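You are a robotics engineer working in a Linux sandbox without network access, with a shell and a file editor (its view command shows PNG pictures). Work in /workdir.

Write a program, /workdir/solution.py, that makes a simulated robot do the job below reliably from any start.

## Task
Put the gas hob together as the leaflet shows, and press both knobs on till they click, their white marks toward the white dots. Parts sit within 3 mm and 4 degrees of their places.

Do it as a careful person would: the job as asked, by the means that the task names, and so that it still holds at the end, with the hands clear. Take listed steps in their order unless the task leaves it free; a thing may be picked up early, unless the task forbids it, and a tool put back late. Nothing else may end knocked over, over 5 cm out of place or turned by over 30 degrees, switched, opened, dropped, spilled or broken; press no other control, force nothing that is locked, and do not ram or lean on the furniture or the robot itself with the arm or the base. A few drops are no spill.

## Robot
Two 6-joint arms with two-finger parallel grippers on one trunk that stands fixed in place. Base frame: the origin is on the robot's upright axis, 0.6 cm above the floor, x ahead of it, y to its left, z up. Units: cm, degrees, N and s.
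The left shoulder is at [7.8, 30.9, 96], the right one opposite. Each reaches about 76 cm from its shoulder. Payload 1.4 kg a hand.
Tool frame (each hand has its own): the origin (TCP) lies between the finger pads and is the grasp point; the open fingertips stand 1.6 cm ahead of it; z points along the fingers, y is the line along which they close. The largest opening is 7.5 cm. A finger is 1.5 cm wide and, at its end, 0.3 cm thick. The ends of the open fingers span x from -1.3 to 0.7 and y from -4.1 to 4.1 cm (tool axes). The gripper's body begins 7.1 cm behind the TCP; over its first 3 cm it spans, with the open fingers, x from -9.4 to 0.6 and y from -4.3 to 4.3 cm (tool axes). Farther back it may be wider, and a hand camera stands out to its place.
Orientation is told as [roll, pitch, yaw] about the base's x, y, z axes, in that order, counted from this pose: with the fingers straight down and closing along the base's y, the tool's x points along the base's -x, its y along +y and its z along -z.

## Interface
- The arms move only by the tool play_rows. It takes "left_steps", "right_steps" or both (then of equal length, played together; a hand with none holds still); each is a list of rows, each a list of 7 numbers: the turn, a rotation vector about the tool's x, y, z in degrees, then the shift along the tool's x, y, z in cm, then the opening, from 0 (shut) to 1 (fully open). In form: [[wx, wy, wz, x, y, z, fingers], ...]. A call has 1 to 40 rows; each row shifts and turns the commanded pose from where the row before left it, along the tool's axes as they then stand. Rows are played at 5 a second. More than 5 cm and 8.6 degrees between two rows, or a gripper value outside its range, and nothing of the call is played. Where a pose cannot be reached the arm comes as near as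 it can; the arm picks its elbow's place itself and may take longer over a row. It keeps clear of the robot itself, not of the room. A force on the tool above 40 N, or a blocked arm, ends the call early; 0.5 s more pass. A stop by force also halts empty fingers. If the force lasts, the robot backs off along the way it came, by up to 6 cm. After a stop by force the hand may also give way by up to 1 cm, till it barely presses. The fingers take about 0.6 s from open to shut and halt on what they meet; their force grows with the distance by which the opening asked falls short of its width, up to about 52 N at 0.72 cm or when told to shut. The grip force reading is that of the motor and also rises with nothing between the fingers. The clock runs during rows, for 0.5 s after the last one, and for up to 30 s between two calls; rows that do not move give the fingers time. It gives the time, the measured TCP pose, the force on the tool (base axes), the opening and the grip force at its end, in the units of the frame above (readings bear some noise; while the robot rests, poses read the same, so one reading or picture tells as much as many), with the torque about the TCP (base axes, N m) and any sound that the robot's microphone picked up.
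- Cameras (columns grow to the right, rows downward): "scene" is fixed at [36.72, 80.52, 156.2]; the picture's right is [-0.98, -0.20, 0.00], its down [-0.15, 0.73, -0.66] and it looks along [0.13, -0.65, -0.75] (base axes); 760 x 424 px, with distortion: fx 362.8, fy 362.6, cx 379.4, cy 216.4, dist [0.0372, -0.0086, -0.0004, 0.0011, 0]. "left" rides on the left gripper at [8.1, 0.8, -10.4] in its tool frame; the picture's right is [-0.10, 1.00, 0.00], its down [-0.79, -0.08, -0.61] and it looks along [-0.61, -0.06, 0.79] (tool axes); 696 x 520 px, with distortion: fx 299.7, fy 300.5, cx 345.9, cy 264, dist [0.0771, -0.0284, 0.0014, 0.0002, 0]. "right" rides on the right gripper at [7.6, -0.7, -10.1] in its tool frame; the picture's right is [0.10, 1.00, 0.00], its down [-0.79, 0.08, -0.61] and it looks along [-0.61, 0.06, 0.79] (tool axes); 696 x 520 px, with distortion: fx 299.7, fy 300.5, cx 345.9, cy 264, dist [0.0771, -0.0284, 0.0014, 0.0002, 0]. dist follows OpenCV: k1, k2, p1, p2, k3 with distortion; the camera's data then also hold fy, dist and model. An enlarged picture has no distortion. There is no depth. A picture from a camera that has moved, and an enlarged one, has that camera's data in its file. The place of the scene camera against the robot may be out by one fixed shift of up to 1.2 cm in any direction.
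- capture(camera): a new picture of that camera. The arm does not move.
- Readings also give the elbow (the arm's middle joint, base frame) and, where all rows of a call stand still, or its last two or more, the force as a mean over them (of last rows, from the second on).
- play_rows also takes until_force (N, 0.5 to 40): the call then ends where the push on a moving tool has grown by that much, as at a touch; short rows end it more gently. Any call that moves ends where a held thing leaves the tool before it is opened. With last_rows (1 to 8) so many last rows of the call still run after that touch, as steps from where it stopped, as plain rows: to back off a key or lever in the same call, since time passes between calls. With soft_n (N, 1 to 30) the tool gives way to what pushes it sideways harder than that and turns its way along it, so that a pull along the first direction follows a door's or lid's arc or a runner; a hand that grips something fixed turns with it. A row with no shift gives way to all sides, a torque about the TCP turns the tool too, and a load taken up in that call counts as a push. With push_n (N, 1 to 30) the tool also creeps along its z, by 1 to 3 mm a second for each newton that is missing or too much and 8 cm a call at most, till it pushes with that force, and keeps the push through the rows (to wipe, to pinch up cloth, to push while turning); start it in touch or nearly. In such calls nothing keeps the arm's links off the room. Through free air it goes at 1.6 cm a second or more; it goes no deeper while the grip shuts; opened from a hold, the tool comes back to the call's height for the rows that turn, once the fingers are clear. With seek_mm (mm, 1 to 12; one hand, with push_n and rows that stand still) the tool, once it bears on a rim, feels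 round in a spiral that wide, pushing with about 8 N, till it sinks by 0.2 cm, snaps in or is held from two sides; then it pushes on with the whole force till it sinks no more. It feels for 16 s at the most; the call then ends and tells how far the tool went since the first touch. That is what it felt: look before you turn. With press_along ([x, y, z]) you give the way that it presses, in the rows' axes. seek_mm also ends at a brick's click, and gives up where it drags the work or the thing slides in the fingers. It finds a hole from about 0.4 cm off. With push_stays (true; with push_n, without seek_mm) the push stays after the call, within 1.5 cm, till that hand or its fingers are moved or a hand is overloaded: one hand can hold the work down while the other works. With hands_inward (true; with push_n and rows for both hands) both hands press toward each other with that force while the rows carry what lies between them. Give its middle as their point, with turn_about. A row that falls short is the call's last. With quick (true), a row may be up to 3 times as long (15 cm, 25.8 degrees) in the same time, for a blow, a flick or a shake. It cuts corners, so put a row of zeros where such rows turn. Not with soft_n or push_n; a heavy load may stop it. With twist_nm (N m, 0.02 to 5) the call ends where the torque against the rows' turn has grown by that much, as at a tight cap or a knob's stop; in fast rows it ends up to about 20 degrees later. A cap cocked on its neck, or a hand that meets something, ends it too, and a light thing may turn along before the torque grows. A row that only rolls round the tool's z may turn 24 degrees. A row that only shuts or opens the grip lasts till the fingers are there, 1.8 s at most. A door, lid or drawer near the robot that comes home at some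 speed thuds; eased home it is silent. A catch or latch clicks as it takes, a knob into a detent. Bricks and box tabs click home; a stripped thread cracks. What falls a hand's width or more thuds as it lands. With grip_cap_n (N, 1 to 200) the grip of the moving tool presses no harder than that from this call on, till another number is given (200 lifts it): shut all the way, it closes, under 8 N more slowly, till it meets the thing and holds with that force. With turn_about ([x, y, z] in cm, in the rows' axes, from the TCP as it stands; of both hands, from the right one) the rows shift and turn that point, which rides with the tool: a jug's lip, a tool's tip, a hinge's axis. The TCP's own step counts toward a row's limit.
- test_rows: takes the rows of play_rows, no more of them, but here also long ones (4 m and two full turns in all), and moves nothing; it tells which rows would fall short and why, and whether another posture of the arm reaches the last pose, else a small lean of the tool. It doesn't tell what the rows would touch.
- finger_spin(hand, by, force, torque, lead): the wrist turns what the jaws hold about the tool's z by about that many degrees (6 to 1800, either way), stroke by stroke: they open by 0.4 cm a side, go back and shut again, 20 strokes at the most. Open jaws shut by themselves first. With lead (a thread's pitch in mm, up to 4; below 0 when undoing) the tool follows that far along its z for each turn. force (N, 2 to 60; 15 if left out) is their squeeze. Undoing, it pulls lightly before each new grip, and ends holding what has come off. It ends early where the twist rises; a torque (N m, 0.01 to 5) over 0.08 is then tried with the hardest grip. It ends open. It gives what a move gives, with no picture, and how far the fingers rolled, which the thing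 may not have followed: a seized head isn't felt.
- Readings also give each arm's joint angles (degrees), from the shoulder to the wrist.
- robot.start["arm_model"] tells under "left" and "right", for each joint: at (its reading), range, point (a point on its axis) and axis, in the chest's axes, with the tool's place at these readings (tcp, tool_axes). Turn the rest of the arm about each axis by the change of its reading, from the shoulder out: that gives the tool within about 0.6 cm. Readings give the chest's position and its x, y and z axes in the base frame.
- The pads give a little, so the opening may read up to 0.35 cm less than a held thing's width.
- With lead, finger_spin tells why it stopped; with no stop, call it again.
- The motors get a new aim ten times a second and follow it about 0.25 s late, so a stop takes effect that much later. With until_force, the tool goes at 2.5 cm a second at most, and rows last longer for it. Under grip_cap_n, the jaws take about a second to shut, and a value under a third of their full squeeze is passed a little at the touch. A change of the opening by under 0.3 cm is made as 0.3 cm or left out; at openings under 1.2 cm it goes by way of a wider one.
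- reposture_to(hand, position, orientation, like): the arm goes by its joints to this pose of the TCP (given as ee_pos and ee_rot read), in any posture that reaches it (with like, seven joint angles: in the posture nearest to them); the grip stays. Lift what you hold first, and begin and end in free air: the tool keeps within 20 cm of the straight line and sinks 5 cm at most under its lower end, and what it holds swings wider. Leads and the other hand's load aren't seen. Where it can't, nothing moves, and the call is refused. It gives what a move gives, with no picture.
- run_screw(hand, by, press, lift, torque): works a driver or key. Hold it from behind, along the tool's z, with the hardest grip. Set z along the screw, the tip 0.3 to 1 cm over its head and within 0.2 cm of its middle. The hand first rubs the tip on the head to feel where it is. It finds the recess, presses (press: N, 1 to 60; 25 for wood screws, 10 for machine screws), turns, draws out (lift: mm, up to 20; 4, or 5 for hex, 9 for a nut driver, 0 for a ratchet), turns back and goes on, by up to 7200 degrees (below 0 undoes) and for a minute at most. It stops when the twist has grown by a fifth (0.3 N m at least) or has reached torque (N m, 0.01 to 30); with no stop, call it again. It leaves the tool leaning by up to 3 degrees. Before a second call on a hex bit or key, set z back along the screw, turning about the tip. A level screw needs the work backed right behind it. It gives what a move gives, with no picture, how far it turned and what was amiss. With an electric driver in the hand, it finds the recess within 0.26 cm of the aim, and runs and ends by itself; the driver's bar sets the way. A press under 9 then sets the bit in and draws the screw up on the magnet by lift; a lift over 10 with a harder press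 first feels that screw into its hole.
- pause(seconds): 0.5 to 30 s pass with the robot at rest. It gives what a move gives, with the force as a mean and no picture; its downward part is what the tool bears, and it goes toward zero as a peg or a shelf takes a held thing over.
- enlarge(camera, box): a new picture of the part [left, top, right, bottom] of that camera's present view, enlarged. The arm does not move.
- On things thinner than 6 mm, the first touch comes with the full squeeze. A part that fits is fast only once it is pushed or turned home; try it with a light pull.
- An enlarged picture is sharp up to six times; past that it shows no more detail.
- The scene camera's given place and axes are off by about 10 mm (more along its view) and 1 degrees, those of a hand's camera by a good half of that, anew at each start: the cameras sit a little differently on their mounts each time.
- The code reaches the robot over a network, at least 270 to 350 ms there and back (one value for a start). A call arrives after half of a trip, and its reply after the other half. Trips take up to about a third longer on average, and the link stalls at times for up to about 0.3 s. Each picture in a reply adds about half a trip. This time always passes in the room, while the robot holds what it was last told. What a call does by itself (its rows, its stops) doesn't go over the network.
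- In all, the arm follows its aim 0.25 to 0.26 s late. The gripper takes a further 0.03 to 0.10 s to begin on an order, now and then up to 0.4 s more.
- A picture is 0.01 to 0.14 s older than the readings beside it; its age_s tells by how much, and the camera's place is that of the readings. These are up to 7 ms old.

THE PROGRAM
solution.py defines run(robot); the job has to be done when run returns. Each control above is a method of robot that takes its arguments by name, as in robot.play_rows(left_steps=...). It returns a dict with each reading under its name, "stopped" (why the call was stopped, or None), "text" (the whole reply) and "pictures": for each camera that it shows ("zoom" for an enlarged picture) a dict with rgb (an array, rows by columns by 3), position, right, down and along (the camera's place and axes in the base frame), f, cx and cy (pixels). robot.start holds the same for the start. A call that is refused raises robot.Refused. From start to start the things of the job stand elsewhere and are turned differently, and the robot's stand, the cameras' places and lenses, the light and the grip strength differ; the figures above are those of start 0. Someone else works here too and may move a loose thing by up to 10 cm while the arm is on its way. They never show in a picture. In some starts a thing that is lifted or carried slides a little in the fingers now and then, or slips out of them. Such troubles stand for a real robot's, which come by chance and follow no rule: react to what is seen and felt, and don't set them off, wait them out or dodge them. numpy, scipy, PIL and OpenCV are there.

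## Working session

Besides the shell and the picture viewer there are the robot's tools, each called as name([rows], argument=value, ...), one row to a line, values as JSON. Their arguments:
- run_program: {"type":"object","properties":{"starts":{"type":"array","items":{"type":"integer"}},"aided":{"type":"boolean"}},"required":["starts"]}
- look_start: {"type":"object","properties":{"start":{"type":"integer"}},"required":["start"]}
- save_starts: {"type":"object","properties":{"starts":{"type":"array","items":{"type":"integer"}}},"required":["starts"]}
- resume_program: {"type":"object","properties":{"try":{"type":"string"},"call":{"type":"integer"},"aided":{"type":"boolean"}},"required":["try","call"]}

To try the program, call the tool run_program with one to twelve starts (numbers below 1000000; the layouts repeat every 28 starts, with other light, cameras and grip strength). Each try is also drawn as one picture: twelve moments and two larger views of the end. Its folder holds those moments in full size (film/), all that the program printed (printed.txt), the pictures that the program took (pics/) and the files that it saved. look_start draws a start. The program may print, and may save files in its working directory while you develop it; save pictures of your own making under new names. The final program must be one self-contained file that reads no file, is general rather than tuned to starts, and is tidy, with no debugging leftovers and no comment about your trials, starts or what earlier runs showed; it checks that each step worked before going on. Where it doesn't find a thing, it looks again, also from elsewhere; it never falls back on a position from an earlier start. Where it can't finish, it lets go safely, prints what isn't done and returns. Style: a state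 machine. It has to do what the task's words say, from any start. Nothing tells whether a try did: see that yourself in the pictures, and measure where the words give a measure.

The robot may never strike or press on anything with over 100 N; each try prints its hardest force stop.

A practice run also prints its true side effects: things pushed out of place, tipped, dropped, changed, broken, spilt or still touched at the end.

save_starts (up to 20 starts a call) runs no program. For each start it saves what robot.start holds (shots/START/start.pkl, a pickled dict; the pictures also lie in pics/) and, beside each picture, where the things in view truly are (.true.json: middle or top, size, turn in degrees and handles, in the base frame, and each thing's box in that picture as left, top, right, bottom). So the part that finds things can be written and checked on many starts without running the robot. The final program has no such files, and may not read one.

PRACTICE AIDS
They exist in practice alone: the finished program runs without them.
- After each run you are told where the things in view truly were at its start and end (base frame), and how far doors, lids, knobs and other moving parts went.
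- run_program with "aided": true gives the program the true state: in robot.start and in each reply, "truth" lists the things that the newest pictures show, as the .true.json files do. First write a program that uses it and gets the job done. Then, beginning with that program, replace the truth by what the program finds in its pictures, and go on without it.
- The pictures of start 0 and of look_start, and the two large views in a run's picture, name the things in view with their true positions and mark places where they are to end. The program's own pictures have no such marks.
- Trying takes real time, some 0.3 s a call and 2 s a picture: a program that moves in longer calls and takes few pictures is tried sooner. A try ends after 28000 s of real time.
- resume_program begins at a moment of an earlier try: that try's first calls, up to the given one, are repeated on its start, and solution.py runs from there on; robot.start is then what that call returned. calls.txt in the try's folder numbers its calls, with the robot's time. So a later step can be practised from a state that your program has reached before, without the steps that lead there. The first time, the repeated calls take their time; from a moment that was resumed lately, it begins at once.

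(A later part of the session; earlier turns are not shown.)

```bash
cd /workdir && cat src/5_world.py src/6_plan.py
```

```text
# ---------------------------------------------------------------- what is where

@dataclass(eq=False)
class Thing:
    shape: Shape
    pose: np.ndarray = None
    sure: bool = False  # whether the last look at its place showed it there

    @property
    def body(self):
        return Group(self.shape.solids, self.pose)

    @property
    def place(self):
        return self.pose[:3, 3]

    def adopt(self, fit, if_hidden):
        """Take over a fit's pose if the picture bears it out; tells whether the thing is there."""
        self.sure = bool(fit.score >= self.shape.enough) if fit.length else if_hidden
        if self.sure:
            self.pose = fit.pose
        return self.sure


class Calibration:
    """A Kalman filter over the hob's place and both arms' errors, fed by pictures of the hob."""

    HOB_SPREAD = np.array([5.0, 5.0, 5.0, 10.0])

    def __init__(self, hob, arms):
        self.hob, self.arms = hob, arms
        self.state = np.zeros(4 + len(arms) * len(Arm.ERROR_SPREAD))
        self.spread = np.r_[self.HOB_SPREAD, np.tile(Arm.ERROR_SPREAD, len(arms))]
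        self.doubt = np.diag(self.spread ** 2)
        self.slots = dict(zip(arms, np.arange(4, len(self.state)).reshape(len(arms), -1)))
        self.postures = {arm: arm.joints for arm in arms}

    def _hob_in_tool(self, state, arm):
        return inverse(arm.true_chain(arm.joints, state[self.slots[arm]])[0]) @ level(state[:3], state[3])

    def _publish(self):
        self.hob.pose = level(self.state[:3], self.state[3])
        for arm in self.arms:
            arm.errors = self.state[self.slots[arm]]

    def _fade(self, arm):
        """What was learnt about one posture says the less the farther the arm has moved since."""
        kept = np.ones(len(self.state))
        kept[self.slots[arm][-6:]] = 0.95 * np.exp(-np.abs(arm.joints - self.postures[arm]).max() / 40)
        self.state = self.state * kept
        self.doubt = self.doubt * np.outer(kept, kept) + np.diag((1 - kept ** 2) * self.spread ** 2)
        self.postures[arm] = arm.joints
        self._publish()

    def _effect(self, arm):
        """How the hob seems to twist about the tool as each entry of the state changes."""
        tool = arm.tool
        return np.column_stack([
            twist_between(self.hob.pose, tool @ self._hob_in_tool(self.state + 0.01 * step, arm), tool[:3, 3]) / 0.01
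            for step in np.eye(len(self.state))])

    def anchor(self, arm, fit, afresh):
        """Take in a fit that had no guess to go by; afresh, the hob's former place is forgotten."""
        if afresh:
            self.state[:4] = *fit.pose[:3, 3], yaw_of(fit.pose)
            self.doubt[:4], self.doubt[:, :4] = 0, 0
            self.doubt[:4, :4] = np.diag(self.HOB_SPREAD ** 2)
        self._fade(arm)
        self._absorb(arm, fit)

    def _absorb(self, arm, fit):
        effect = self._effect(arm)
        expected = effect @ self.doubt @ effect.T
        gain = self.doubt @ effect.T @ inverse(expected)
        seen = inverse(arm.tool) @ fit.pose
        for _ in range(2):
            self.state = self.state + gain @ twist_between(self.hob.pose, arm.tool @ seen, arm.tool[:3, 3])
            self._publish()
        self.doubt = self.doubt + gain @ (fit.covariance - expected) @ gain.T

    def sight(self, arm, picture, others=()):
        """Fit the hob in a picture just taken; on success correct the arm's and the picture's pose."""
        self._fade(arm)
        effect = self._effect(arm)
        picture.camera = arm.tool @ arm.mount
        for slack, starts, surplus in ((1, 100, 0.13), (4, 400, 0)):
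            fit = picture.fit(self.hob.shape, self.hob.pose, slack * effect @ self.doubt @ effect.T, others,
                              arm.tool[:3, 3], starts)
            if fit.score >= self.hob.shape.enough + surplus and fit.length >= 180:
                self._absorb(arm, fit)
                picture.camera = arm.tool @ arm.mount
                return True
        return False


def calibrate_mount(arm):
    """Find where the camera sits on the hand from the outline of the open fingers."""
    shape, tool = finger_outline(arm.opening), arm.tool
    tips = apply(tool, FINGERTIP)
    for around, doubt in ((None, spread(0.25, 0.25, 0.5, 0.5)),
                          (apply(tool, [(0, -5, 2.5), (0, 5, -3)]), spread(0.15, 0.15, 0.1, 0.1))):
        fit = arm.look(around).fit(shape, tool, doubt, pivot=tips, starts=300)
        if fit.score < 0.5:
            return False
        arm.mount = inverse(fit.pose) @ tool @ arm.mount
    return True


def find_hob(picture, shape):
    """The hob, fitted to the largest red area in a picture; None if that is no hob."""
    red, green, blue = cv2.GaussianBlur(picture.rgb, (0, 0), 1.5).astype(float).transpose(2, 0, 1)
    mask = (red > 1.35 * green + 5) & (blue > green - 0.2 * (red - green)) & (red > 1.2 * blue) & (picture.usable > 0)
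    mask = cv2.morphologyEx(mask.astype(np.uint8), cv2.MORPH_CLOSE, np.ones((9, 9)))
    areas = cv2.findContours(mask, cv2.RETR_EXTERNAL, cv2.CHAIN_APPROX_NONE)[0]
    if not areas:
        return None
    eye = picture.eye
    border = picture.on_plane(max(areas, key=cv2.contourArea)[:, 0], eye[2] - 1) - eye
    middle, sides, angle = cv2.minAreaRect(border[:, :2].astype(np.float32))
    yaw = angle + 90 * (sides[0] > sides[1])
    fits = [picture.fit(shape, level(eye + depth * np.r_[middle, -1], yaw + flip), spread(3, 4, 2, 2), starts=400)
            for depth in (27, 44) / (np.sort(sides) + 1e-3) for flip in (0, 180)]
    best = max(fits, key=lambda fit: fit.score * (fit.length > 450))
    return best if best.score > shape.enough + 0.04 and best.length > 450 else None


def finish_matches(picture, finish, frame, if_hidden):
    """Whether a fitted thing's surface looks as it should."""
    if finish is None or apply(inverse(frame), picture.eye)[2] < 5 and not finish.brass:
        return True
    patch = apply(frame, finish.patch[:, :3])
    colour = picture.colour(patch)
    darker = colour if finish.darker is None else picture.colour(apply(frame, finish.darker[:, :3]))
    if colour is None or darker is None:
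        return if_hidden
    if colour.sum() < finish.contrast * darker.sum() or finish.plain and picture.clutter(patch) > 130:
        return False
    red, green, blue = colour
    return blue < 0.5 * red if finish.brass else blue > 0.42 * red and green > 0.62 * red


def level_guesses(picture, shape, middle, reach, height, yaws=(0,)):
    """The likeliest poses of a shape that stands upright at a height."""
    cues, rise = [placed(shape.cue, level((0, 0, 0), yaw)) for yaw in yaws], shape.cue[:, 2].mean()
    spots = picture.spots(cues, np.r_[middle[:2], height + rise], reach, 0.25 if len(cues) == 1 else 0.5, 4)
    return [level(place - rise * UP, yaws[index]) for (index, place), *_ in spots]


def tumbles(shape, step):
    """Poses about the shape's middle in which it is turned every way, from upright to upside down."""
    angles = [(heading, tilt, yaw - heading) for tilt in np.linspace(0, 180, 180 // step + 1)
              for heading in np.linspace(0, 360, int(360 / step * np.sin(np.radians(tilt))) + 1, endpoint=False)
              for yaw in np.arange(0, shape.period or 1, step)]
    rotations = Rotation.from_euler("ZXZ", angles, degrees=True).as_matrix()
    return pose(rotation=rotations) @ pose(-shape.hull[:, 2].mean() * UP)


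def tumbled_fits(picture, shape, middle, reach, others):
    """Fits of a shape that may lie any way up: thorough ones at one place, or quick ones over a wide area."""
    step, cells, places, ways = (18, 12, 1, 12) if reach < 5 else (30 if shape.period else 18, 9, 5, 2)
    frames, ray = tumbles(shape, step), unit(middle - picture.eye)
    frames = frames[np.abs(frames[:, :3, 2] @ ray) > 0.3]  # seen edge-on, a part looks like any straight lines
    flatten = pose(rotation=np.eye(3) - np.outer(ray / ray[2], UP))
    cues = [placed(shape.seen_from(apply(inverse(frame), picture.eye - middle)), flatten @ frame) for frame in frames]
    fits = []
    for ranking in picture.spots(cues, middle, reach, shape.radius / cells, places):
        flat = [[entry for entry in ranking if way * frames[entry[0], 2, 2] > 0.999][:1] for way in (1, -1)]
        for index, place in ranking[:ways] + flat[0] + flat[1]:
            depth = np.r_[0, 0, 0, 1.2 * unit(place - picture.eye)]
            doubt = spread(6, 6, shape.radius / 25, shape.radius / 25) + np.outer(depth, depth)
            fits.append(picture.fit(shape, pose(place) @ frames[index], doubt, others, place, starts=200))
    for fit in sorted(fits, key=lambda fit: -fit.evidence)[:3]:
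        for slack in (1, 0.25):
            again = picture.fit(shape, fit.pose, slack * doubt, others, apply(fit.pose, shape.hull).mean(0), starts=400)
            fit = max(fit, again, key=lambda fit: fit.evidence)
        fits.append(fit)
    return [fit for fit in fits if abs(fit.pose[:3, 2] @ unit(fit.pose[:3, 3] - picture.eye)) > 0.25]


class World:
    """The hob, the loose parts, and the trays and the leaflet that stand in the way."""

    SIGHT_RANGE = 48.0

    def __init__(self, shapes):
        self.hob = Thing(hob_shape(), sure=True)
        self.trunk = Thing(trunk_shape(), np.eye(4), sure=True)
        self.giving_hand = Thing(hand_shape(0))
        self.leaflet = Thing(leaflet_shape())
        self.trays = [Thing(tray_shape()), Thing(tray_shape())]
        self.loose = sorted((Thing(shape) for shape in shapes), key=lambda part: -len(part.shape.edges))

    @property
    def table(self):
        return self.hob.place[2] - HOB_HEIGHT

    def things(self, *without):
        return [thing for thing in [self.hob, self.trunk, self.giving_hand, self.leaflet] + self.trays + self.loose
                if thing.pose is not None and thing not in without]

    def blockers(self, *without):
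        """The things that may hide others."""
        return [thing for thing in self.things(*self.trays, *without) if thing.sure]

    def distance(self, points, *without):
        """How far each point is from the nearest thing."""
        gaps = points[..., 2] - self.table
        for thing in self.things(*without):
            near = np.linalg.norm(points[..., :2] - thing.place[:2], axis=-1) < thing.shape.radius + 7
            gaps[near] = np.minimum(gaps[near], thing.body.distance(points[near]))
        return gaps

    def refit(self, picture, thing, tilt, shift, if_hidden=False):
        """Fit a thing near its known pose; tells whether it is there."""
        yaw = 50 * shift / thing.shape.radius if thing.shape.period else tilt
        fit = picture.thorough_fit(thing.shape, thing.pose, spread(tilt, yaw, shift, shift), self.blockers(thing))
        return thing.adopt(fit, if_hidden)

    def refit_held(self, picture, part, tool, tilt, shift):
        """As refit, for a part that may have slid, swung or squared itself between the fingers."""
        shape, others, pinch = part.shape, self.blockers(part), apply(tool, PINCH_POINT)
        doubt = spread(tilt, 50 * shift / shape.radius, shift, shift)
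        best = picture.thorough_fit(shape, part.pose, doubt, others, pinch)
        if best.length and best.score < shape.enough + 0.2:
            closing, axis = tool[:3, 1], part.pose[:3, 2]
            squaring = np.degrees(np.arcsin(closing @ axis)) * unit(np.cross(closing, axis))
            shares = np.linspace(0, 1, 1 + round(np.linalg.norm(squaring) / 11))
            for share, swing in itertools.product(shares, (0, -11, 11, -22, 22, -33, 33)):
                guess = twisted(part.pose, np.r_[share * squaring, 0, 0, 0], pinch)
                guess = twisted(guess, np.r_[swing * closing, 0, 0, 0], pinch)
                fit = picture.fit(shape, guess, spread(4, 4, 0.35, 0.35), others, pinch)
                if fit.score > best.score + 0.03 and fit.length > 0.6 * best.length:
                    best = fit
        return part.adopt(best, if_hidden=True)

    def scan(self, picture, middle, reach):
        """Check the things that a picture should show, then seek the missing ones around a point."""
        known = [thing for thing in self.trays + self.loose if thing.pose is not None]
        shown = {thing: thing.place for thing in known if self._in_view(picture, thing, thing.pose, 0.15)}
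        for thing in shown:
            found = self.refit(picture, thing, 0.7, 0.3)
            thing.sure = found and finish_matches(picture, thing.shape.finish, thing.pose, True)
        shifts = [thing.place - before for thing, before in shown.items()
                  if thing.sure and np.linalg.norm(thing.place - before) < 1.2]
        # A shift that they share is the arm's error here, so it holds for their unseen neighbours too.
        for thing in known:
            if shifts and thing not in shown and np.linalg.norm(thing.place - middle) < 25:
                thing.pose = pose(np.mean(shifts, axis=0)) @ thing.pose
        for thing in self.loose + self.trays:
            if not thing.sure:
                self._seek(picture, thing, middle, reach)

    def over_hob(self, place):
        return (np.abs(apply(inverse(self.hob.pose), place)[:2]) < HOB_CORNER).all()

    def let_fall(self, part):
        """A part that has left the fingers is to be sought below where they were."""
        height = self.hob.place[2] if self.over_hob(part.place) else self.table
        part.pose, part.sure = level((*part.place[:2], height)), False

    def tumbled(self, picture, part, middles, reach):
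        """Fits of a part that may have fallen, if it would rest on something there; the likeliest one first."""
        others = self.blockers(part)
        picture = picture.without(others)
        fits = [fit for middle in middles for fit in tumbled_fits(picture, part.shape, middle, reach, others)
                if abs(self.distance(apply(fit.pose, part.shape.hull), part).min()) < 1.5
                and finish_matches(picture, part.shape.finish, fit.pose, True)]
        return sorted(fits, key=lambda fit: -fit.evidence * (1.15 if tilt_of(fit.pose) < 3 else 1))

    def bare_spots(self, part):
        """Places on the hob and in the trays with room for a part and the fingers; failing that, the roomiest."""
        room = part.shape.radius + 2
        grid = list(itertools.product(np.linspace(-1, 1, 5) * (18 - room), np.linspace(-1, 1, 3) * (13 - room), [0]))
        areas = [tray.pose for tray in self.trays if tray.pose is not None] or [part.pose]
        spots = np.vstack([apply(area, grid) for area in areas])
        spots[:, 2] = self.table + TRAY_FLOOR
        if room < 6:
            spots = np.vstack([spots, apply(self.hob.pose, BARE_SPOTS)])
        gaps = np.full(len(spots), room)
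        for other in self.loose:
            if other is not part and other.pose is not None:
                gaps = np.minimum(gaps, np.linalg.norm((spots - other.place)[:, :2], axis=1) - other.shape.radius)
        return spots[gaps > gaps.max() - 0.3]

    def level_tray(self, picture, part):
        """A piece of a tray's rim tells little about its height: refit it with its floor under an upright part."""
        for tray in self.trays:
            if tray.pose is None or tilt_of(part.pose) > 2.5:
                continue
            guess = level((*tray.place[:2], part.place[2] - TRAY_FLOOR), yaw_of(tray.pose))
            if Group(tray.shape.solids, guess).distance(part.place) < 0.1 and abs(guess[2, 3] - tray.place[2]) < 2:
                fit = picture.thorough_fit(tray.shape, guess, spread(0.5, 1, 0.5, 0.03), self.blockers(), part.place)
                tray.pose = fit.pose if fit.score >= tray.shape.enough else guess

    def find_leaflet(self, picture):
        shape = self.leaflet.shape
        guesses = [self.hob.pose @ level((x, y, -HOB_HEIGHT)) for x in (21, 25, 29) for y in (-6, 0, 6)]
        fits = [picture.fit(shape, guess, spread(0.7, 6, 2, 0.3), [self.hob], starts=150) for guess in guesses]
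        best = max(fits, key=lambda fit: fit.score * (fit.length > 450))
        if best.score >= shape.enough:
            self.leaflet.pose, self.leaflet.sure = best.pose, True

    def _in_view(self, picture, thing, frame, share_of_tray):
        share = picture.shows(apply(frame, thing.shape.cue[:, :3]), self.blockers(thing)).mean()
        near = np.linalg.norm(frame[:3, 3] - picture.eye) < self.SIGHT_RANGE
        return near and share > (share_of_tray if thing in self.trays else 0.6)

    def _seek(self, picture, thing, middle, reach):
        shape, others = thing.shape, self.blockers(thing)
        if thing in self.trays:
            guesses = [spot for spot in level_guesses(picture, shape, middle, reach, self.table, range(0, 180, 2))
                       if all(np.linalg.norm(tray.place - spot[:3, 3]) > 26 for tray in self.trays if tray.sure)]
        else:
            guesses = [spot @ level((0, 0, 0), yaw) for height in (self.table + TRAY_FLOOR / 2, self.hob.place[2])
                       for spot in level_guesses(picture, shape, middle, reach, height)
                       if self._has_room(thing, spot[:3, 3]) for yaw in np.arange(0, shape.period or 1, 30)]
        doubt = spread(0.7, 10 * bool(shape.period), 0.3, 0.3)
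        fits = [picture.fit(shape, guess, doubt, others, starts=30) for guess in guesses
                if self._in_view(picture, thing, guess, 0.45)]
        fits = [fit for fit in fits
                if fit.score >= shape.enough + 0.05 and finish_matches(picture, shape.finish, fit.pose, False)]
        if fits:
            thing.pose, thing.sure = max(fits, key=lambda fit: fit.score).pose, True

    def _has_room(self, part, place):
        """Whether a part could lie there: on the table or on the hob, and not inside something else."""
        if self.over_hob(place) != (place[2] > self.table + HOB_HEIGHT / 2):
            return False
        taken = [other.place for other in self.loose if other.sure and other is not part]
        taken += [apply(self.hob.pose, (*seat, 0)) for seat in SEATS.values()]
        return all(np.linalg.norm(other[:2] - place[:2]) > 3.2 for other in taken)


# ---------------------------------------------------------------- planning

BLOCKED = 1000.0


def hand_points(opening):
    """Points that outline the hand in the tool frame, and the room that each needs around it."""
    rows = [(8.3, y, -10.9, 2.6) for y in (-0.75, 0.75)] + [(4, 0, -9.5, 2.5)]
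    rows += [(-4.4, 0, z, 4.5) for z in (-13, -18, -24)]
    rows += [(x, y, -7.5, 1.6) for x in np.linspace(-9, 0, 5) for y in np.linspace(-4, 4, 5)]
    heights, backs, thicknesses = np.array(FINGER_SECTIONS[::-1]).T
    for z in (1.6, 1.3, 1.0, 0.6, 0.1, -0.6, -1.4, -2.3, -3.4, -4.7):
        back, thickness = np.interp(z, heights, backs), np.interp(z, heights, thicknesses)
        rows += [(x, side * (opening / 2 + y), z, 0.16 - 0.1 * z)
                 for x in np.linspace(back, 0.62, 5) for y in (0, thickness) for side in (1, -1)]
    return np.array(rows)[:, :3], np.array(rows)[:, 3]


@dataclass
class Targets:
    """Poses that a part may be taken to, and what going on from each of them will cost."""

    poses: np.ndarray
    costs: np.ndarray = 0.0


@dataclass
class Grasp:
    arm: Arm
    grip: Grip
    hold: np.ndarray  # the tool's pose in the part's frame
    width: float
    cost: float
    target: np.ndarray = None  # the part's pose where it is to be put down

    @property
    def opening(self):
        return min(self.width + 2 * self.grip.gap, FULL_OPENING)

    @property
    def foot(self):
        """The middle of the part's underside, in the tool frame."""
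        return inverse(self.hold)[:3, 3]

    def withdrawn(self, tools, distance):
        """The tool drawn back between the fingers' faces, as nearly along the part's axis as they allow."""
        axis = self.hold[2, :3] * [1, 0, 1]
        return tools @ pose(-distance * np.sign(axis[2]) * unit(axis))

    def release(self, distance):
        """Let go, draw back, and only then open wide."""
        self.arm.load = 0.0
        self.arm.set_opening(self.opening)
        self.arm.move(self.withdrawn(self.arm.tool, distance), speed=5)
        self.arm.set_opening(FULL_OPENING)


def grasp_styles(arm, grips):
    """The ways to hold a part, each with its grip point on the part's x axis."""
    for grip in grips:
        tilts = [(lean, 0) for lean in grip.leans] + list(itertools.product(grip.leans[:3], grip.rolls))
        for (lean, roll), way in itertools.product(tilts, (1, -1)):
            axes = attitude(90 * way - 90 * (not grip.radial), lean, (roll + grip.slant) * way)
            tips = (np.array([(0.6, 0, 1.6), (-0.45, 0, 1.6)]) - PINCH_POINT) @ axes.T
            width = grip.width * np.cos(np.radians(roll)) + 0.8 * np.sin(np.radians(roll))
            deeper = width / 2 * np.tan(np.radians(roll)) * UP  # till the upper fingertip is that low
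            hold = pose((grip.radius, 0, grip.lowest - tips[:, 2].min()) + axes @ (deeper - PINCH_POINT), axes)
            cost = grip.cost + ((lean - 15) / 10) ** 2 + (4 + roll / 10) * (roll > 0)
            if width < FULL_OPENING - 1:
                yield Grasp(arm, grip, pose(rotation=turn((180 * grip.beneath, 0, 0))) @ hold, width, cost)


class Planner:
    """Chooses grasps, viewpoints and ways that the arms reach without touching anything."""

    def __init__(self, world):
        self.world = world
        self.mishaps = []  # tool poses at which taking a part failed

    def clearance(self, tools, opening, absent=(), carried=np.zeros((0, 3))):
        """The least room that the hand and the points that it carries have to spare at each pose."""
        points, room = hand_points(opening)
        points, room = np.vstack([points, carried]), np.r_[room, np.zeros(len(carried))]
        return (self.world.distance(apply_each(tools, points), *absent) - room).min(1)

    @staticmethod
    def strain(arm, tools):
        """A cost for each pose that grows toward the ends of the joints' ranges."""
        joints, shortfall = arm.solve(tools)
        spare = np.minimum(joints - arm.limits[:, 0], arm.limits[:, 1] - joints)
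        return (BLOCKED * (shortfall > 0.05) + (np.maximum(15 - spare, 0) ** 2).sum(1) / 50
                + (np.maximum(65 - joints[:, 2], 0) / 15) ** 2
                + (joints[:, 5] / 80) ** 2 + ((joints[:, 4] - 90) / 50) ** 2 + (joints[:, 0] / 50) ** 2)

    def _costs(self, grasp, tools, *absent):
        """How hard it is to come to each of the poses and to open or close the fingers there."""
        costs = self.strain(grasp.arm, tools)
        reached = costs < BLOCKED
        for distance, opened, wanted in ((0, 0, 0.25), (0, 0.5, 0.25), (0, 1, 0.35), (1, 1, 0.5), (2.5, 1, 0.6)):
            opening = grasp.width + opened * (grasp.opening - grasp.width)
            room = self.clearance(grasp.withdrawn(tools[reached], distance), opening, absent)
            costs[reached] += (8 * np.maximum(wanted - room, 0) + 30 * np.maximum(0.1 - room, 0)
                               + BLOCKED * (room < -0.2))
        for mishap in self.mishaps:
            apart = np.linalg.norm((tools - mishap)[:, :3] / [0.7, 0.7, 0.7, 3], axis=(1, 2))
            costs += 6 * np.exp(-apart ** 2)
        return costs + self.crowding(tools)

    def crowding(self, tools):
        """A cost for poses near the robot's own body, where the arm may refuse to go."""
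        points, room = hand_points(0)
        return 3 * np.maximum(1.5 - (self.world.trunk.body.distance(apply_each(tools, points)) - room).min(1), 0)

    def put(self, grasp, part, targets):
        """The grasp with the best of the poses at which to put its part down, and with the cost of that added."""
        arm, tools = grasp.arm, raised(targets.poses, 0.3) @ grasp.hold
        costs = self._costs(grasp, tools, part, self.world.giving_hand) + targets.costs
        if part.shape.clicks:
            costs += self.crowding(arm.chain(arm.pushing(arm.solve(tools)[0], HARDEST_PUSH))[0])
        return replace(grasp, cost=grasp.cost + costs.min(), target=targets.poses[costs.argmin()])

    def grasp(self, arms, part, targets, least):
        """The best grasp for taking a part to one of the target poses; None if none costs less than the least."""
        best, turning_over = None, tilt_of(targets.poses[0]) > 30
        grips = [grip for grip in part.shape.grips if grip.beneath == turning_over]
        styles = [style for arm in arms for style in grasp_styles(arm, grips)]
        for style in sorted(styles, key=lambda style: style.cost):
            if style.cost >= least:
                break
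            holds = np.array([level((0, 0, 0), bearing) for bearing in style.grip.bearings]) @ style.hold
            taking = self._costs(style, part.pose @ holds, part)
            if style.cost + taking.min() >= least:
                continue
            grasp = self.put(replace(style, hold=holds[taking.argmin()], cost=style.cost + taking.min()), part, targets)
            if grasp.cost < least:
                best, least = grasp, grasp.cost
        return best

    def _relays(self, part, frames, onward):
        """Targets at the frames, spun about their axes, each priced by the best of the grasps that may follow."""
        poses = np.array([[frame @ level((0, 0, 0), spin) for spin in range(0, 360, 15)] for frame in frames])
        costs = [self._costs(grasp, np.vstack(poses) @ grasp.hold, part, self.world.giving_hand) + grasp.cost
                 for grasp in onward]
        costs = np.reshape(costs, (-1,) + poses.shape[:2]).min(0, initial=60)
        if part.shape.period < 360:
            costs[:] = costs.min(1, keepdims=True)
        return Targets(np.vstack(poses), costs.ravel())

    def stopovers(self, arms, part, homes):
        """Upright poses on bare spots, from which a part can be taken afresh."""
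        onward = [self.grasp([arm], Thing(part.shape, raised(homes.poses[0], 0.3)), homes, BLOCKED) for arm in arms]
        return self._relays(part, pose(self.world.bare_spots(part)), filter(None, onward))

    def handovers(self, arms, part):
        """Poses high between the arms in which a part's top faces one of them."""
        angles = list(itertools.product((-20, 0, 20), (-90, -70, -50, 50, 70, 90)))
        rotations = Rotation.from_euler("ZX", angles, degrees=True).as_matrix()
        frames = pose((44, 0, self.world.hob.place[2] + 22), rotations)
        grips = [replace(grip, leans=(15,), rolls=()) for grip in part.shape.grips if not grip.beneath]
        return self._relays(part, frames, [style for arm in arms for style in grasp_styles(arm, grips)])

    def viewpoint(self, arms, part, distance, swing=0.0):
        """An arm and a tool pose from which its camera sees a part well, swung aside by about that angle."""
        options = np.array(list(itertools.product(range(-80, 81, 20), (-10, 5, 15, 25, 35, 45), (0, 3, 7))), float)
        cue = apply(part.pose, part.shape.cue[::8, :3])
        choices = []
        for arm in arms:
            axes = attitude(arm.bearing(part.place) + options[:, 0], options[:, 1])
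            tools = pose(cue.mean(0) - axes[:, :, 2] * (distance + options[:, 2:]), axes)
            costs = self.strain(arm, tools) + (((options - (swing, 8, 0)) / (20, 15, 5)) ** 2).sum(1)
            costs += 20 * np.maximum(2.5 - self.clearance(tools, FULL_OPENING), 0)
            for index in np.argsort(costs)[:10]:
                eye = (tools[index] @ arm.mount)[:3, 3]
                hidden = np.any([thing.body.hides(cue, eye, 0) for thing in self.world.blockers(part)], axis=0)
                choices.append((costs[index] + 20 * hidden.mean(), arm, tools[index]))
        return min(choices, key=lambda choice: choice[0])[1:]

    def route(self, arm, goal, **load):
        """Legs up, across and down to a goal, at the lowest height at which the way across is clear."""
        start, end = arm.tool, arm.solve(goal)[0]
        for height in min(start[2, 3], goal[2, 3]) + np.arange(0, 30, 1.0):
            first = arm.solve(raised(start, max(height - start[2, 3], 0)), arm.joints)[0]
            last = arm.solve(raised(goal, max(height - goal[2, 3], 0)), end)[0]
            across = arm.line(first, last)
            if self.clearance(arm.true_chain(across)[0], arm.opening, **load).min() > 1.6:
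                legs = [arm.line(arm.joints, first), across, arm.line(last, end)]
                return [leg for leg in legs if leg is across or np.ptp(leg, axis=0).max() > 0.3]
        raise Trouble("no clear way for the arm")
```

```bash
cd /workdir && cat src/4_arm.py; cat dev/hook.py
```

```text
# ---------------------------------------------------------------- arms

class Trouble(Exception):
    """A step did not work out."""


FULL_OPENING = 7.5
HARDEST_PUSH = 31.0
FINGERTIP = np.array([0.05, 0.0, 1.6])
PINCH_POINT = np.array([0.0, 0.0, 1.15])
FINGER_SECTIONS = [(1.6, -0.45, 0.25), (-0.6, -2.7, 0.62), (-4.7, -7.4, 2.15), (-6.6, -9.0, 2.9)]  # z, back, thickness


def finger_outline(opening):
    """The fingers' silhouette, as the hand's own camera sees it, in the tool frame."""
    front = [(0.62, 0.29, 1.4), (0.63, 0.43, 0.6), (0.65, 0.62, -0.6), (0.67, 1.04, -2.0), (0.7, 2.1, -4.6)]
    back = [(0.55, 0.15, 1.57), (0.55, 0, 1.57), (-0.45, 0, 1.59), (-1.93, 0.03, 0.17), (-4.06, 0.2, -1.96)]
    chains = [(np.array(chain) + [0, opening / 2, 0]) * [1, side, 1] for chain in (front, back) for side in (1, -1)]
    return Shape("fingers", np.vstack([lines(chain, step=0.05) for chain in chains]), [])


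def gripper_pieces(opening):
    """Corner points of the convex pieces of the gripper, in the tool frame."""
    pieces = [np.array(list(itertools.product((-9.4, 0.3), (-4.5, 4.5), (-6.0, -9.5))))]
    for side, sections in itertools.product((1, -1), zip(FINGER_SECTIONS, FINGER_SECTIONS[1:])):
        pieces.append(np.array([(x, side * (opening / 2 + y), z) for z, back, thickness in sections
                                for x in (back, 0.68) for y in (0, thickness)]))
    return pieces


def hand_shape(opening):
    """A hand as something that stands in the other one's way."""
    solids = [Block(piece.min(0), piece.max(0)) for piece in gripper_pieces(opening)]
    solids += [Block((-9, -4.5, -28), (0, 4.5, -9)), Block((0, -3, -13.5), (10.8, 3, -8))]
    return Shape("hand", circle(25, 0), solids)


class Arm:
    """One arm: its kinematics with their errors, its camera, and motion that allows for joint friction."""

    JOINTS = [0, 1, 3, 4, 5, 6]
    EASY_POSTURE = np.array([0, 35, 80, 50, 90, 0])
    FOLDING = np.array([0, -0.5, 1, -0.5, 0, 0])  # draws the tool straight toward the shoulder
    LIMIT_MARGIN = np.array([[8, -8], [8, -8], [26, -8], [6, -6], [8, -8], [6, -6]])
    STIFFNESS = np.array([80.0, 80.0, 80.0, 10.0, 10.0, 10.0])  # N m per radian
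    FRICTION = np.array([0.65, 1.35, 0.8, 0.6, 0.75, 0.75])  # degrees of command that move nothing
    PULSE_GAIN = np.array([0.8, 0.8, 0.7, 0.6, 0.58, 0.67])
    PULSE_SCATTER = np.array([0.09, 0.14, 0.22, 0.13, 0.07, 0.08])
    ERROR_SPREAD = np.r_[0.7, 1, 1, 3, 3, 2,  # the joints' zeros
                         0.6, 0.6, 1,  # sag of the three joints that bear weight
                         0.8, 0.8, 0.25, 1, 1, 1,  # twist of the arm's foot
                         0.4, 0.4, 0.4, 0.2, 0.2, 0.3,  # lasting twist of the tool
                         [0.25] * 12,  # drift of the tool's place with each of the first four joints
                         0.3, 0.3, 0.25, 0.22, 0.22, 0.22]  # twist of the tool in the present posture

    def __init__(self, robot, side):
        self.robot, self.side, self.sign = robot, side, 1 if side == "left" else -1
        start, model = robot.start, robot.start["arm_model"][side]
        chest = pose(start["chest position"], Rotation.from_matrix(np.array(start["chest axes"]).T).as_matrix())
        self.zero = np.array(model["at"])[self.JOINTS]
        self.limits = np.array(model["range"])[self.JOINTS] + self.LIMIT_MARGIN
        self.pivots = apply(chest, np.array(model["point"])[self.JOINTS])
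        self.axes = unit(np.array(model["axis"])[self.JOINTS]) @ chest[:3, :3].T
        self.flange = chest @ pose(model["tcp"], Rotation.from_matrix(np.array(model["tool_axes"]).T).as_matrix())
        self.errors = np.zeros(len(self.ERROR_SPREAD))
        self.load = 0.0
        self.grip = 1.0
        self.heard = ""
        self.breakaway = np.array([self.FRICTION, self.FRICTION])
        self._read(start)
        self.mount = inverse(self.chain(self.joints)[0]) @ Picture(start["pictures"][side]).camera
        self.regain_command()

    # kinematics

    def chain(self, joints):
        """The tool's pose by the motors' readings, and each joint's pivot and axis."""
        angles = np.asarray(joints, float) - self.zero
        rotations = turn((angles[..., None] * self.axes).reshape(-1, 3)).reshape(angles.shape + (3, 3))
        links = pose(self.pivots - (rotations @ self.pivots[..., None])[..., 0], rotations)
        for index in range(1, 6):
            links[..., index, :, :] = links[..., index - 1, :, :] @ links[..., index, :, :]
        pivots = (links[..., :3, :3] @ self.pivots[..., None])[..., 0] + links[..., :3, 3]
        return links[..., 5, :, :] @ self.flange, pivots, (links[..., :3, :3] @ self.axes[..., None])[..., 0]

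    def true_chain(self, joints, errors=None):
        errors = self.errors if errors is None else errors
        slopes = np.sin(np.radians(np.cumsum(joints[..., 1:4], -1) - [0, 14, 0]))
        bent = joints + errors[:6]
        bent[..., 1:4] += slopes @ np.array([[1, 0, 0], [0.7, 1, 0], [0.2, 0.3, 1]]) * errors[6:9]
        tool, pivots, axes = self.chain(bent)
        foot = twisted(np.eye(4), errors[9:15], self.pivots[0])
        drift = pose((joints[..., :4] - self.EASY_POSTURE[:4]) / 30 @ errors[21:33].reshape(4, 3))
        tool = drift @ foot @ tool @ twisted(np.eye(4), errors[15:21] + errors[33:], FINGERTIP)
        return tool, apply(foot, pivots), axes

    @property
    def tool(self):
        """Where the tool truly is."""
        return self.true_chain(self.joints)[0]

    @staticmethod
    def jacobian(pivots, axes, point):
        """The twist about a point for one degree of each joint, as columns."""
        return np.concatenate([axes, np.radians(np.cross(axes, point[..., None, :] - pivots))], -1).swapaxes(-1, -2)

    def bearing(self, point):
        away = np.asarray(point)[..., :2] - self.pivots[0, :2]
        return np.degrees(np.arctan2(away[..., 1], away[..., 0]))

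    def solve(self, goals, seed=None):
        """Joint angles for true tool poses, and by how much each falls short; position comes first."""
        if seed is None:
            heading = self.bearing(goals[..., :3, 3])
            yaw = np.degrees(np.arctan2(-goals[..., 0, 1], goals[..., 1, 1]))
            seed = np.zeros(goals.shape[:-2] + (6,)) + self.EASY_POSTURE
            seed[..., 0] = heading * np.sign(self.axes[0, 2])
            seed[..., 5] = -wrapped(yaw - heading) * np.sign(self.axes[5] @ self.flange[:3, 2])
        joints = np.clip(seed, *self.limits.T)
        weights = np.array([0.1, 0.1, 0.1, 1, 1, 1])
        for _ in range(14):
            tool, pivots, axes = self.true_chain(joints)
            rotation = goals[..., :3, :3] @ tool[..., :3, :3].swapaxes(-1, -2)
            miss = np.concatenate([turn_vector(rotation), goals[..., :3, 3] - tool[..., :3, 3]], -1) * weights
            columns = (self.jacobian(pivots, axes, tool[..., :3, 3]) * weights[:, None]).swapaxes(-1, -2)
            for _ in range(2):
                step = np.linalg.solve(columns @ columns.swapaxes(-1, -2) + 1e-4 * np.eye(6), columns @ miss[..., None])
                step = step[..., 0]
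                stuck = np.where(step > 0, joints >= self.limits[:, 1], joints <= self.limits[:, 0])
                columns = columns * ~stuck[..., None]
            joints = np.clip(joints + step / np.maximum(np.abs(step).max(-1, keepdims=True) / 25, 1), *self.limits.T)
        return joints, np.linalg.norm(miss, axis=-1)

    def offset_for(self, joints, force):
        """How far the command has to lead the joints for the tool to exert a force."""
        tool, pivots, axes = self.chain(joints)
        torque = np.cross(axes, tool[..., None, :3, 3] - pivots) @ force / 100
        return np.degrees(torque / self.STIFFNESS)

    # talking to the robot

    def _read(self, reply):
        """Take the joint angles from a reply, sharpened by its finer reading of the tool's pose."""
        joints = np.array(reply[f"{self.side}_joint angles"], float)[self.JOINTS]
        roll, pitch, yaw = reply[f"{self.side}_ee_rot"]
        self.reading = pose(reply[f"{self.side}_ee_pos"], attitude(yaw, -pitch, roll))
        tool, pivots, axes = self.chain(joints)
        weights = np.array([1, 1, 1, 4, 4, 4])
        jacobian = self.jacobian(pivots, axes, tool[:3, 3]) * weights[:, None]
        miss = twist_between(tool, self.reading, tool[:3, 3]) * weights
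        self.joints = joints + np.linalg.solve(jacobian.T @ jacobian + np.eye(6), jacobian.T @ miss)
        self.opening = float(reply[f"{self.side}_gripper_width"])
        self.force = np.array(reply[f"{self.side}_contact_force"], float)
        self.heard += str(reply.get("heard") or "")
        self.reply = reply

    @property
    def clicked(self):
        return "snap" in self.heard or "click" in self.heard

    def _rows(self, aims):
        rows, now = [], self.aim
        for goal in aims:
            rotation, shift = turn_vector(now[:3, :3].T @ goal[:3, :3]), goal[:3, 3] - now[:3, 3]
            count = int(max(np.linalg.norm(rotation) / 8.4, np.linalg.norm(shift) / 4.8)) + 1
            for index in range(count):
                axes = now[:3, :3] @ turn(rotation * index / count)
                rows.append(np.r_[rotation / count, shift @ axes / count, self.grip].tolist())
            now = goal
        return rows

    def send(self, commands, **options):
        """Play commanded joint angles, one set a row."""
        aims = self.chain(np.array(commands))[0]
        aims[:, :3, 3] += (self.reading - self.chain(self.joints)[0])[:3, 3]
        rows = self._rows(aims)
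        for first in range(0, len(rows), 40):
            self._read(self.robot.play_rows(**{f"{self.side}_steps": rows[first:first + 40]}, **options))
            if self.reply["stopped"] or "out of reach" in self.reply["text"]:
                reason = self.reply["stopped"] or "out of reach"
                self.regain_command()
                raise Trouble(f"the {self.side} arm stopped: {reason}")
        self.command, self.aim = np.array(commands[-1]), aims[-1]

    def regain_command(self):
        """At first and after an early stop the commanded pose is unknown: set it to where the arm stands."""
        self.command, self.aim = self.joints, self.reading
        try:
            self._read(self.robot.reposture_to(hand=self.side, position=self.reply[f"{self.side}_ee_pos"],
                                               orientation=self.reply[f"{self.side}_ee_rot"],
                                               like=self.reply[f"{self.side}_joint angles"]))
        except self.robot.Refused:
            pass

    def look(self, around=None):
        """A picture from the hand's camera; enlarged to the given points if there are any."""
        if around is None:
            shot = self.robot.capture(camera=self.side)["pictures"][self.side]
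        else:
            shot = self.robot.enlarge(camera=self.side, box=self._box(around))["pictures"]["zoom"]
        picture = Picture(shot)
        picture.camera = self.tool @ self.mount
        return picture

    def view(self, around=None):
        """As look, with the gripper blanked out."""
        picture = self.look(around)
        for piece in gripper_pieces(self.opening):
            picture.blank(apply(self.tool, piece))
        return picture

    def _box(self, points):
        lens = self.robot.start["pictures"][self.side]
        size = np.array(np.shape(lens["rgb"])[1::-1])
        local = apply(inverse(self.tool @ self.mount), points)
        pixels = np.clip(local[:, :2] / np.maximum(local[:, 2:], 1) * lens["f"] + [lens["cx"], lens["cy"]], 0, size)
        half = size * np.clip(((np.ptp(pixels, axis=0) + 40) / size).max(), 0.33, 0.9) / 2
        middle = np.clip((pixels.min(0) + pixels.max(0)) / 2, half, size - half)
        return [int(value) for value in np.r_[middle - half, middle + half]]

    # motion

    def held_up(self, joints):
        return joints + self.offset_for(joints, self.load * UP)

    def pushing(self, joints, force):
        offsets = self.offset_for(joints, -force * UP)
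        return joints + offsets + np.clip(offsets, -self.FRICTION, self.FRICTION)

    def set_opening(self, opening):
        self.grip = float(np.clip(opening / FULL_OPENING, 0, 1))
        self.send([self.command] * 3)

    def shut(self, gently):
        """Close the fingers; gently, they squeeze only once they touch, so that nothing is flicked away."""
        self.grip = 0.0
        if gently:
            self.send([self.command] * 7, grip_cap_n=7)
        self.send([self.command] * 3, grip_cap_n=200)

    def line(self, start, end):
        """Closely spaced joint angles that take the tool straight from one posture to another."""
        places = self.true_chain(np.array([start, end]))[0][:, :3, 3]
        count = int(max(np.linalg.norm(places[1] - places[0]), np.abs(end - start).max() / 3)) + 2
        between = np.linspace(start, end, count)
        tools = self.true_chain(between)[0]
        tools[:, :3, 3] = np.linspace(*places, count)
        return np.vstack([start, self.solve(tools[1:], between[1:])[0]])

    def follow(self, legs, speed=14.0):
        """Glide along each leg, the command leading each joint by its friction, and come to rest."""
        lead, commands = np.zeros(6), []
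        for path in legs:
            strides = np.linalg.norm(np.diff(self.chain(path)[0][:, :3, 3], axis=0), axis=1)
            run = np.r_[0, np.cumsum(np.maximum(strides, np.abs(np.diff(path, axis=0)).max(1) / 2) + 1e-6)]
            share = (1 - np.cos(np.linspace(0, np.pi, int(run[-1] / speed * 6) + 4))) / 2
            rows = np.column_stack([np.interp(share * run[-1], run, angles) for angles in path.T])
            for step, row in zip(np.diff(rows, axis=0), self.held_up(rows[1:])):
                lead = np.clip(lead + 4 * step, -self.FRICTION, self.FRICTION)
                commands.append(row + lead)
        self.send(commands + [commands[-1], commands[-1], commands[-1] - lead])

    def move(self, goal, speed=14.0):
        self.follow([self.line(self.joints, self.solve(goal, self.joints)[0])], speed)

    def push_down(self, joints, forces):
        """Press straight down from a posture, with each of the forces in turn."""
        self.send([self.pushing(joints, force) for force in forces])

    def nudge(self, goal, point, tolerance, tries=8):
        """Step the joints with short pulses till a point of the tool is at its goal.

        The tolerance is (tilt, yaw, across, height); returns the miss in tolerances.
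        """
        scale = 1 / np.sqrt(np.diag(spread(*tolerance)))
        least = np.inf
        for attempt in range(tries + 1):
            pivot = apply(self.tool, point)
            miss = twist_between(self.tool, goal, pivot) * scale
            worst = max(np.hypot(*miss[:2]), abs(miss[2]), np.hypot(*miss[3:5]), abs(miss[5]))
            least = min(least, worst)
            if worst <= 1 or worst > least + 8 or attempt == tries:
                return worst
            jacobian = self.jacobian(*self.true_chain(self.joints)[1:], pivot) * scale[:, None]
            self._pulse(self._fewest_joints(jacobian, miss))

    def _fewest_joints(self, jacobian, miss):
        """The joint steps that promise the smallest miss, given that every pulse scatters."""
        chosen = np.array(list(itertools.product((0.0, 1.0), repeat=6)))[1:]
        rows = jacobian.T * chosen[..., None]
        effect = (jacobian ** 2).sum(0)
        steps = np.linalg.solve(rows @ rows.swapaxes(1, 2) + np.diag(0.01 * effect + 1e-6), rows @ miss[:, None])
        steps = np.clip(steps[..., 0], *(self.limits + [-1.5, 1.5] - self.joints[:, None]).T) * chosen
        scatter = (chosen * self.PULSE_SCATTER ** 2 + 0.01 * steps ** 2) @ effect
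        best = steps[(((miss - steps @ jacobian.T) ** 2).sum(1) + scatter).argmin()]
        return best / max(1.0, np.abs(best).max() / 2.5)

    def _pulse(self, steps):
        before, sense = self.joints, np.sign(steps)
        slot = ((steps > 0).astype(int), np.arange(6))
        rest = self.held_up(before) + (self.breakaway[1] - self.breakaway[0]) / 2
        kick = rest + sense * self.breakaway.mean(0) + steps / self.PULSE_GAIN
        self.send(np.clip([kick, kick, rest + steps], *(self.limits + [-3.5, 3.5]).T))
        lacking = sense * (before + steps - self.joints) / self.PULSE_GAIN
        self.breakaway[slot] = np.clip(self.breakaway[slot] + np.clip(0.6 * lacking, -0.4, 0.4),
                                       self.FRICTION - 0.9, self.FRICTION + 1.2)
        # An elbow that creeps unasked shows that the commanded pose lies nearer or farther than reckoned.
        creep = np.clip(self.joints - before, -1.5, 1.5)[2]
        if steps[2] == 0 and abs(creep) > 0.2:
            self.aim = pose((self.chain(before + creep * self.FOLDING)[0] - self.chain(before)[0])[:3, 3]) @ self.aim




# ---- development hooks
import pickle, time, sys
np.set_printoptions(precision=2, suppress=True, linewidth=200)
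LOG=[]; SHOTS=[]; _out=open('log.txt','w'); say=print
def print(*a): say(*a,file=_out,flush=True)
_pi=Picture.__init__
def _init(s,shot):
    _pi(s,shot); s.no=len(SHOTS); d=dict(shot); d['rgb']=cv2.imencode('.png',np.asarray(shot['rgb']))[1]; SHOTS.append(d)
Picture.__init__=_init
_pf=Picture.fit
def _fit(s,shape,guess,doubt,others=(),pivot=None,starts=60):
    t=time.process_time(); r=_pf(s,shape,guess,doubt,others,pivot,starts)
    pv=guess[:3,3] if pivot is None else pivot
    nm=getattr(shape,'name','?')
    print(f'   fit#{len(LOG)} p{s.no} {nm} {sys._getframe(1).f_code.co_name}<{sys._getframe(2).f_code.co_name}<{sys._getframe(3).f_code.co_name} sc {r.score:.2f} n {r.length/3:.0f} d {twist_between(guess,r.pose,pv)} {time.process_time()-t:.1f}s')
    e=s.outline(shape,r.pose,others)[0]
    LOG.append(dict(no=s.no,name=nm,camera=s.camera.copy(),guess=guess.copy(),doubt=doubt,pivot=pivot,others=[(getattr(o.shape,'name','?'),o.pose.copy()) for o in others],pose=r.pose,score=r.score,usable=cv2.imencode('.png',s.usable)[1],px=s.project(apply(r.pose,e[:,:3])),by='<'.join(sys._getframe(k).f_code.co_name for k in(2,3,4,5)),starts=starts))
    return r
Picture.fit=_fit
_nu=Arm.nudge; _pu=Arm._pulse; PULSES=[]
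def _pulse(s,steps):
    b=s.joints; br=s.breakaway.copy(); _pu(s,steps); PULSES.append((steps,s.joints-b,br,s.load,b))
def _nudge(s,goal,point,tolerance,tries=8):
    n=len(PULSES); a=twist_between(s.tool,goal,apply(s.tool,point)); r=_nu(s,goal,point,tolerance,tries)
    print(f'   nudge {len(PULSES)-n} {a} -> {twist_between(s.tool,goal,apply(s.tool,point))} {r:.1f} F{s.force} t{s.reply["clock"]}')
    return r
Arm.nudge=_nudge; Arm._pulse=_pulse
EXTRA={}
def _wrap(name):
    f=getattr(Assembly,name)
    def g(s):
        print(f'== {name} {s.arm.side} {s.step.name if s.step else ""} t{s.arm.reply["clock"]} real{time.time()-T0:.0f}'); r=f(s)
        if name=='plan':
            e=Rotation.from_matrix(s.grasp.hold[:3,:3]@np.diag([-1,1,-1.])).as_euler('xyz',degrees=True); print('   grasp',s.grasp.arm.side,s.grasp.grip.radius,e,round(s.grasp.cost,1),s.errand.name,'part',s.part.place,round(tilt_of(s.part.pose),1))
        if name=='centre': s.follow_hand(); print('   height',s.part.place-s.home(),'open',s.arm.opening)
        if name=='inspect':
            f_=inverse(s.hob.pose)@s.part.pose; print('   SEATED',s.step.name,f_[:3,3]-s.step.home,round(tilt_of(f_),1),round(wrapped(yaw_of(f_),s.part.shape.period or 1e-6),1))
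        return r
    setattr(Assembly,name,g)
for _s in State:
    if _s is not State.DONE: _wrap(_s.name.lower())
T0=time.time()
_so=Arm.set_opening; _pd=Arm.push_down; _hh=Assembly.height_over_home; _rd=Arm._read
def _set(s,o): _so(s,o); print(f'   open {o:.1f} -> {s.opening}')
def _push(s,q,F): a=s.tool; _pd(s,q,F); print('   push',max(F),twist_between(a,s.tool,a[:3,3]),s.force)
def _h(s): r=_hh(s); print('   height',s.part.place-s.home(),'open',s.arm.opening); return r
KEYS=set()
_sd=Arm.send
def _send(s,c,**o):
    _sd(s,c,**o)
    if o: print('   shut',o,s.opening,s.reply[s.side+'_grip_force'])
Arm.send=_send
def _read(s,r):
    _rd(s,r)
    for k in r:
        if 'sound' in k or 'hear' in k: print('   SOUND',k,r[k])
    if set(r)-KEYS: print('   keys',set(r)-KEYS); KEYS.update(r)
    if any(w in r.get('text','').lower() for w in('click','thud','sound')): print('   TEXT',r['text'][-200:].replace('\n',' | '))
Arm.set_opening=_set; Arm.push_down=_push; Assembly.height_over_home=_h; Arm._read=_read
_run=run
def run(robot):
    try: _run(robot)
    except Exception:
        import traceback; print('CRASH',traceback.format_exc()); say('CRASHED, see log.txt')
    finally: pickle.dump(dict(log=LOG,shots=SHOTS,pulses=PULSES,extra=EXTRA),open('log.pkl','wb'))
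# ---- snapshots for resuming
class _Count:
    def __init__(s,r): s._r=r; s.n=0; s.start=r.start; s.Refused=r.Refused
    def __getattr__(s,k):
        f=getattr(s._r,k)
        def g(**a): s.n+=1; return f(**a)
        return g
RESUME=None
_ai=Assembly.__init__; _ch=Assembly.choose; _fh=Assembly.find_hob
def _ainit(s,robot):
    r=_Count(robot)
    if RESUME: r.start={**RESUME['start'],**{k:v for k,v in robot.start.items() if k not in('pictures','arm_model','chest position','chest axes')}}; r.n=RESUME['n']
    _ai(s,r); s._all=[s.world.leaflet]+s.world.trays+s.world.loose
    EXTRA['start']=dict(r.start,pictures={k:dict(v,rgb=np.zeros_like(v['rgb'])) for k,v in r.start['pictures'].items()})
def _choose(s):
    c=s.calibration; print('   call',s.robot.n)
    EXTRA[s.robot.n]=dict(n=s.robot.n,state=c.state.copy(),doubt=c.doubt.copy(),arms=[(a.mount.copy(),a.breakaway.copy(),c.postures[a]) for a in s.arms],arm=s.arms.index(s.arm),
        things=[(t.pose,t.sure,t in s.world.loose) for t in s._all],seated=[x.seated for x in s.steps],names=[t.shape.name for t in s._all],tries=next((x.tries for x in s.steps if x.seated is None),0))
    return _ch(s)
def _find(s):
    global RESUME
    R=RESUME
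    if not R: return _fh(s)
    RESUME=None; c=s.calibration; c.state,c.doubt=R['state'],R['doubt']; c._publish(); s.uncalibrated=[]; s.arm=s.arms[R['arm']]
    for a,(m,b,p) in zip(s.arms,R['arms']): a.mount,a.breakaway,c.postures[a]=m,b,p
    if 'names' not in R:
        order=['leaflet','tray','pan support','drip plate','large burner base','large flame ring','small burner base','knob','small flame ring','large burner cap','small burner cap']
        al=sorted(s._all,key=lambda t:order.index(t.shape.name))
    else:
        pool=list(s._all); al=[]
        for n in R['names']: t=[x for x in pool if x.shape.name==n][0]; pool.remove(t); al.append(t)
    for t,(p,u,l) in zip(al,R['things']):
        t.pose,t.sure=p,u
        if not l and t in s.world.loose: s.world.loose.remove(t)
    for x,p in zip(s.steps,R['seated']): x.seated=p
    d=[x for x in s.steps if x.seated is not None]
    if d: s.hob.shape=assembly_shape(d)
    s.steps=s.steps[:len(d)+R['more']]
    s.steps[len(d)].tries=R.get('tries',1)
    return State.CHOOSE
Assembly.__init__=_ainit; Assembly.choose=_choose; Assembly.find_hob=_find
```

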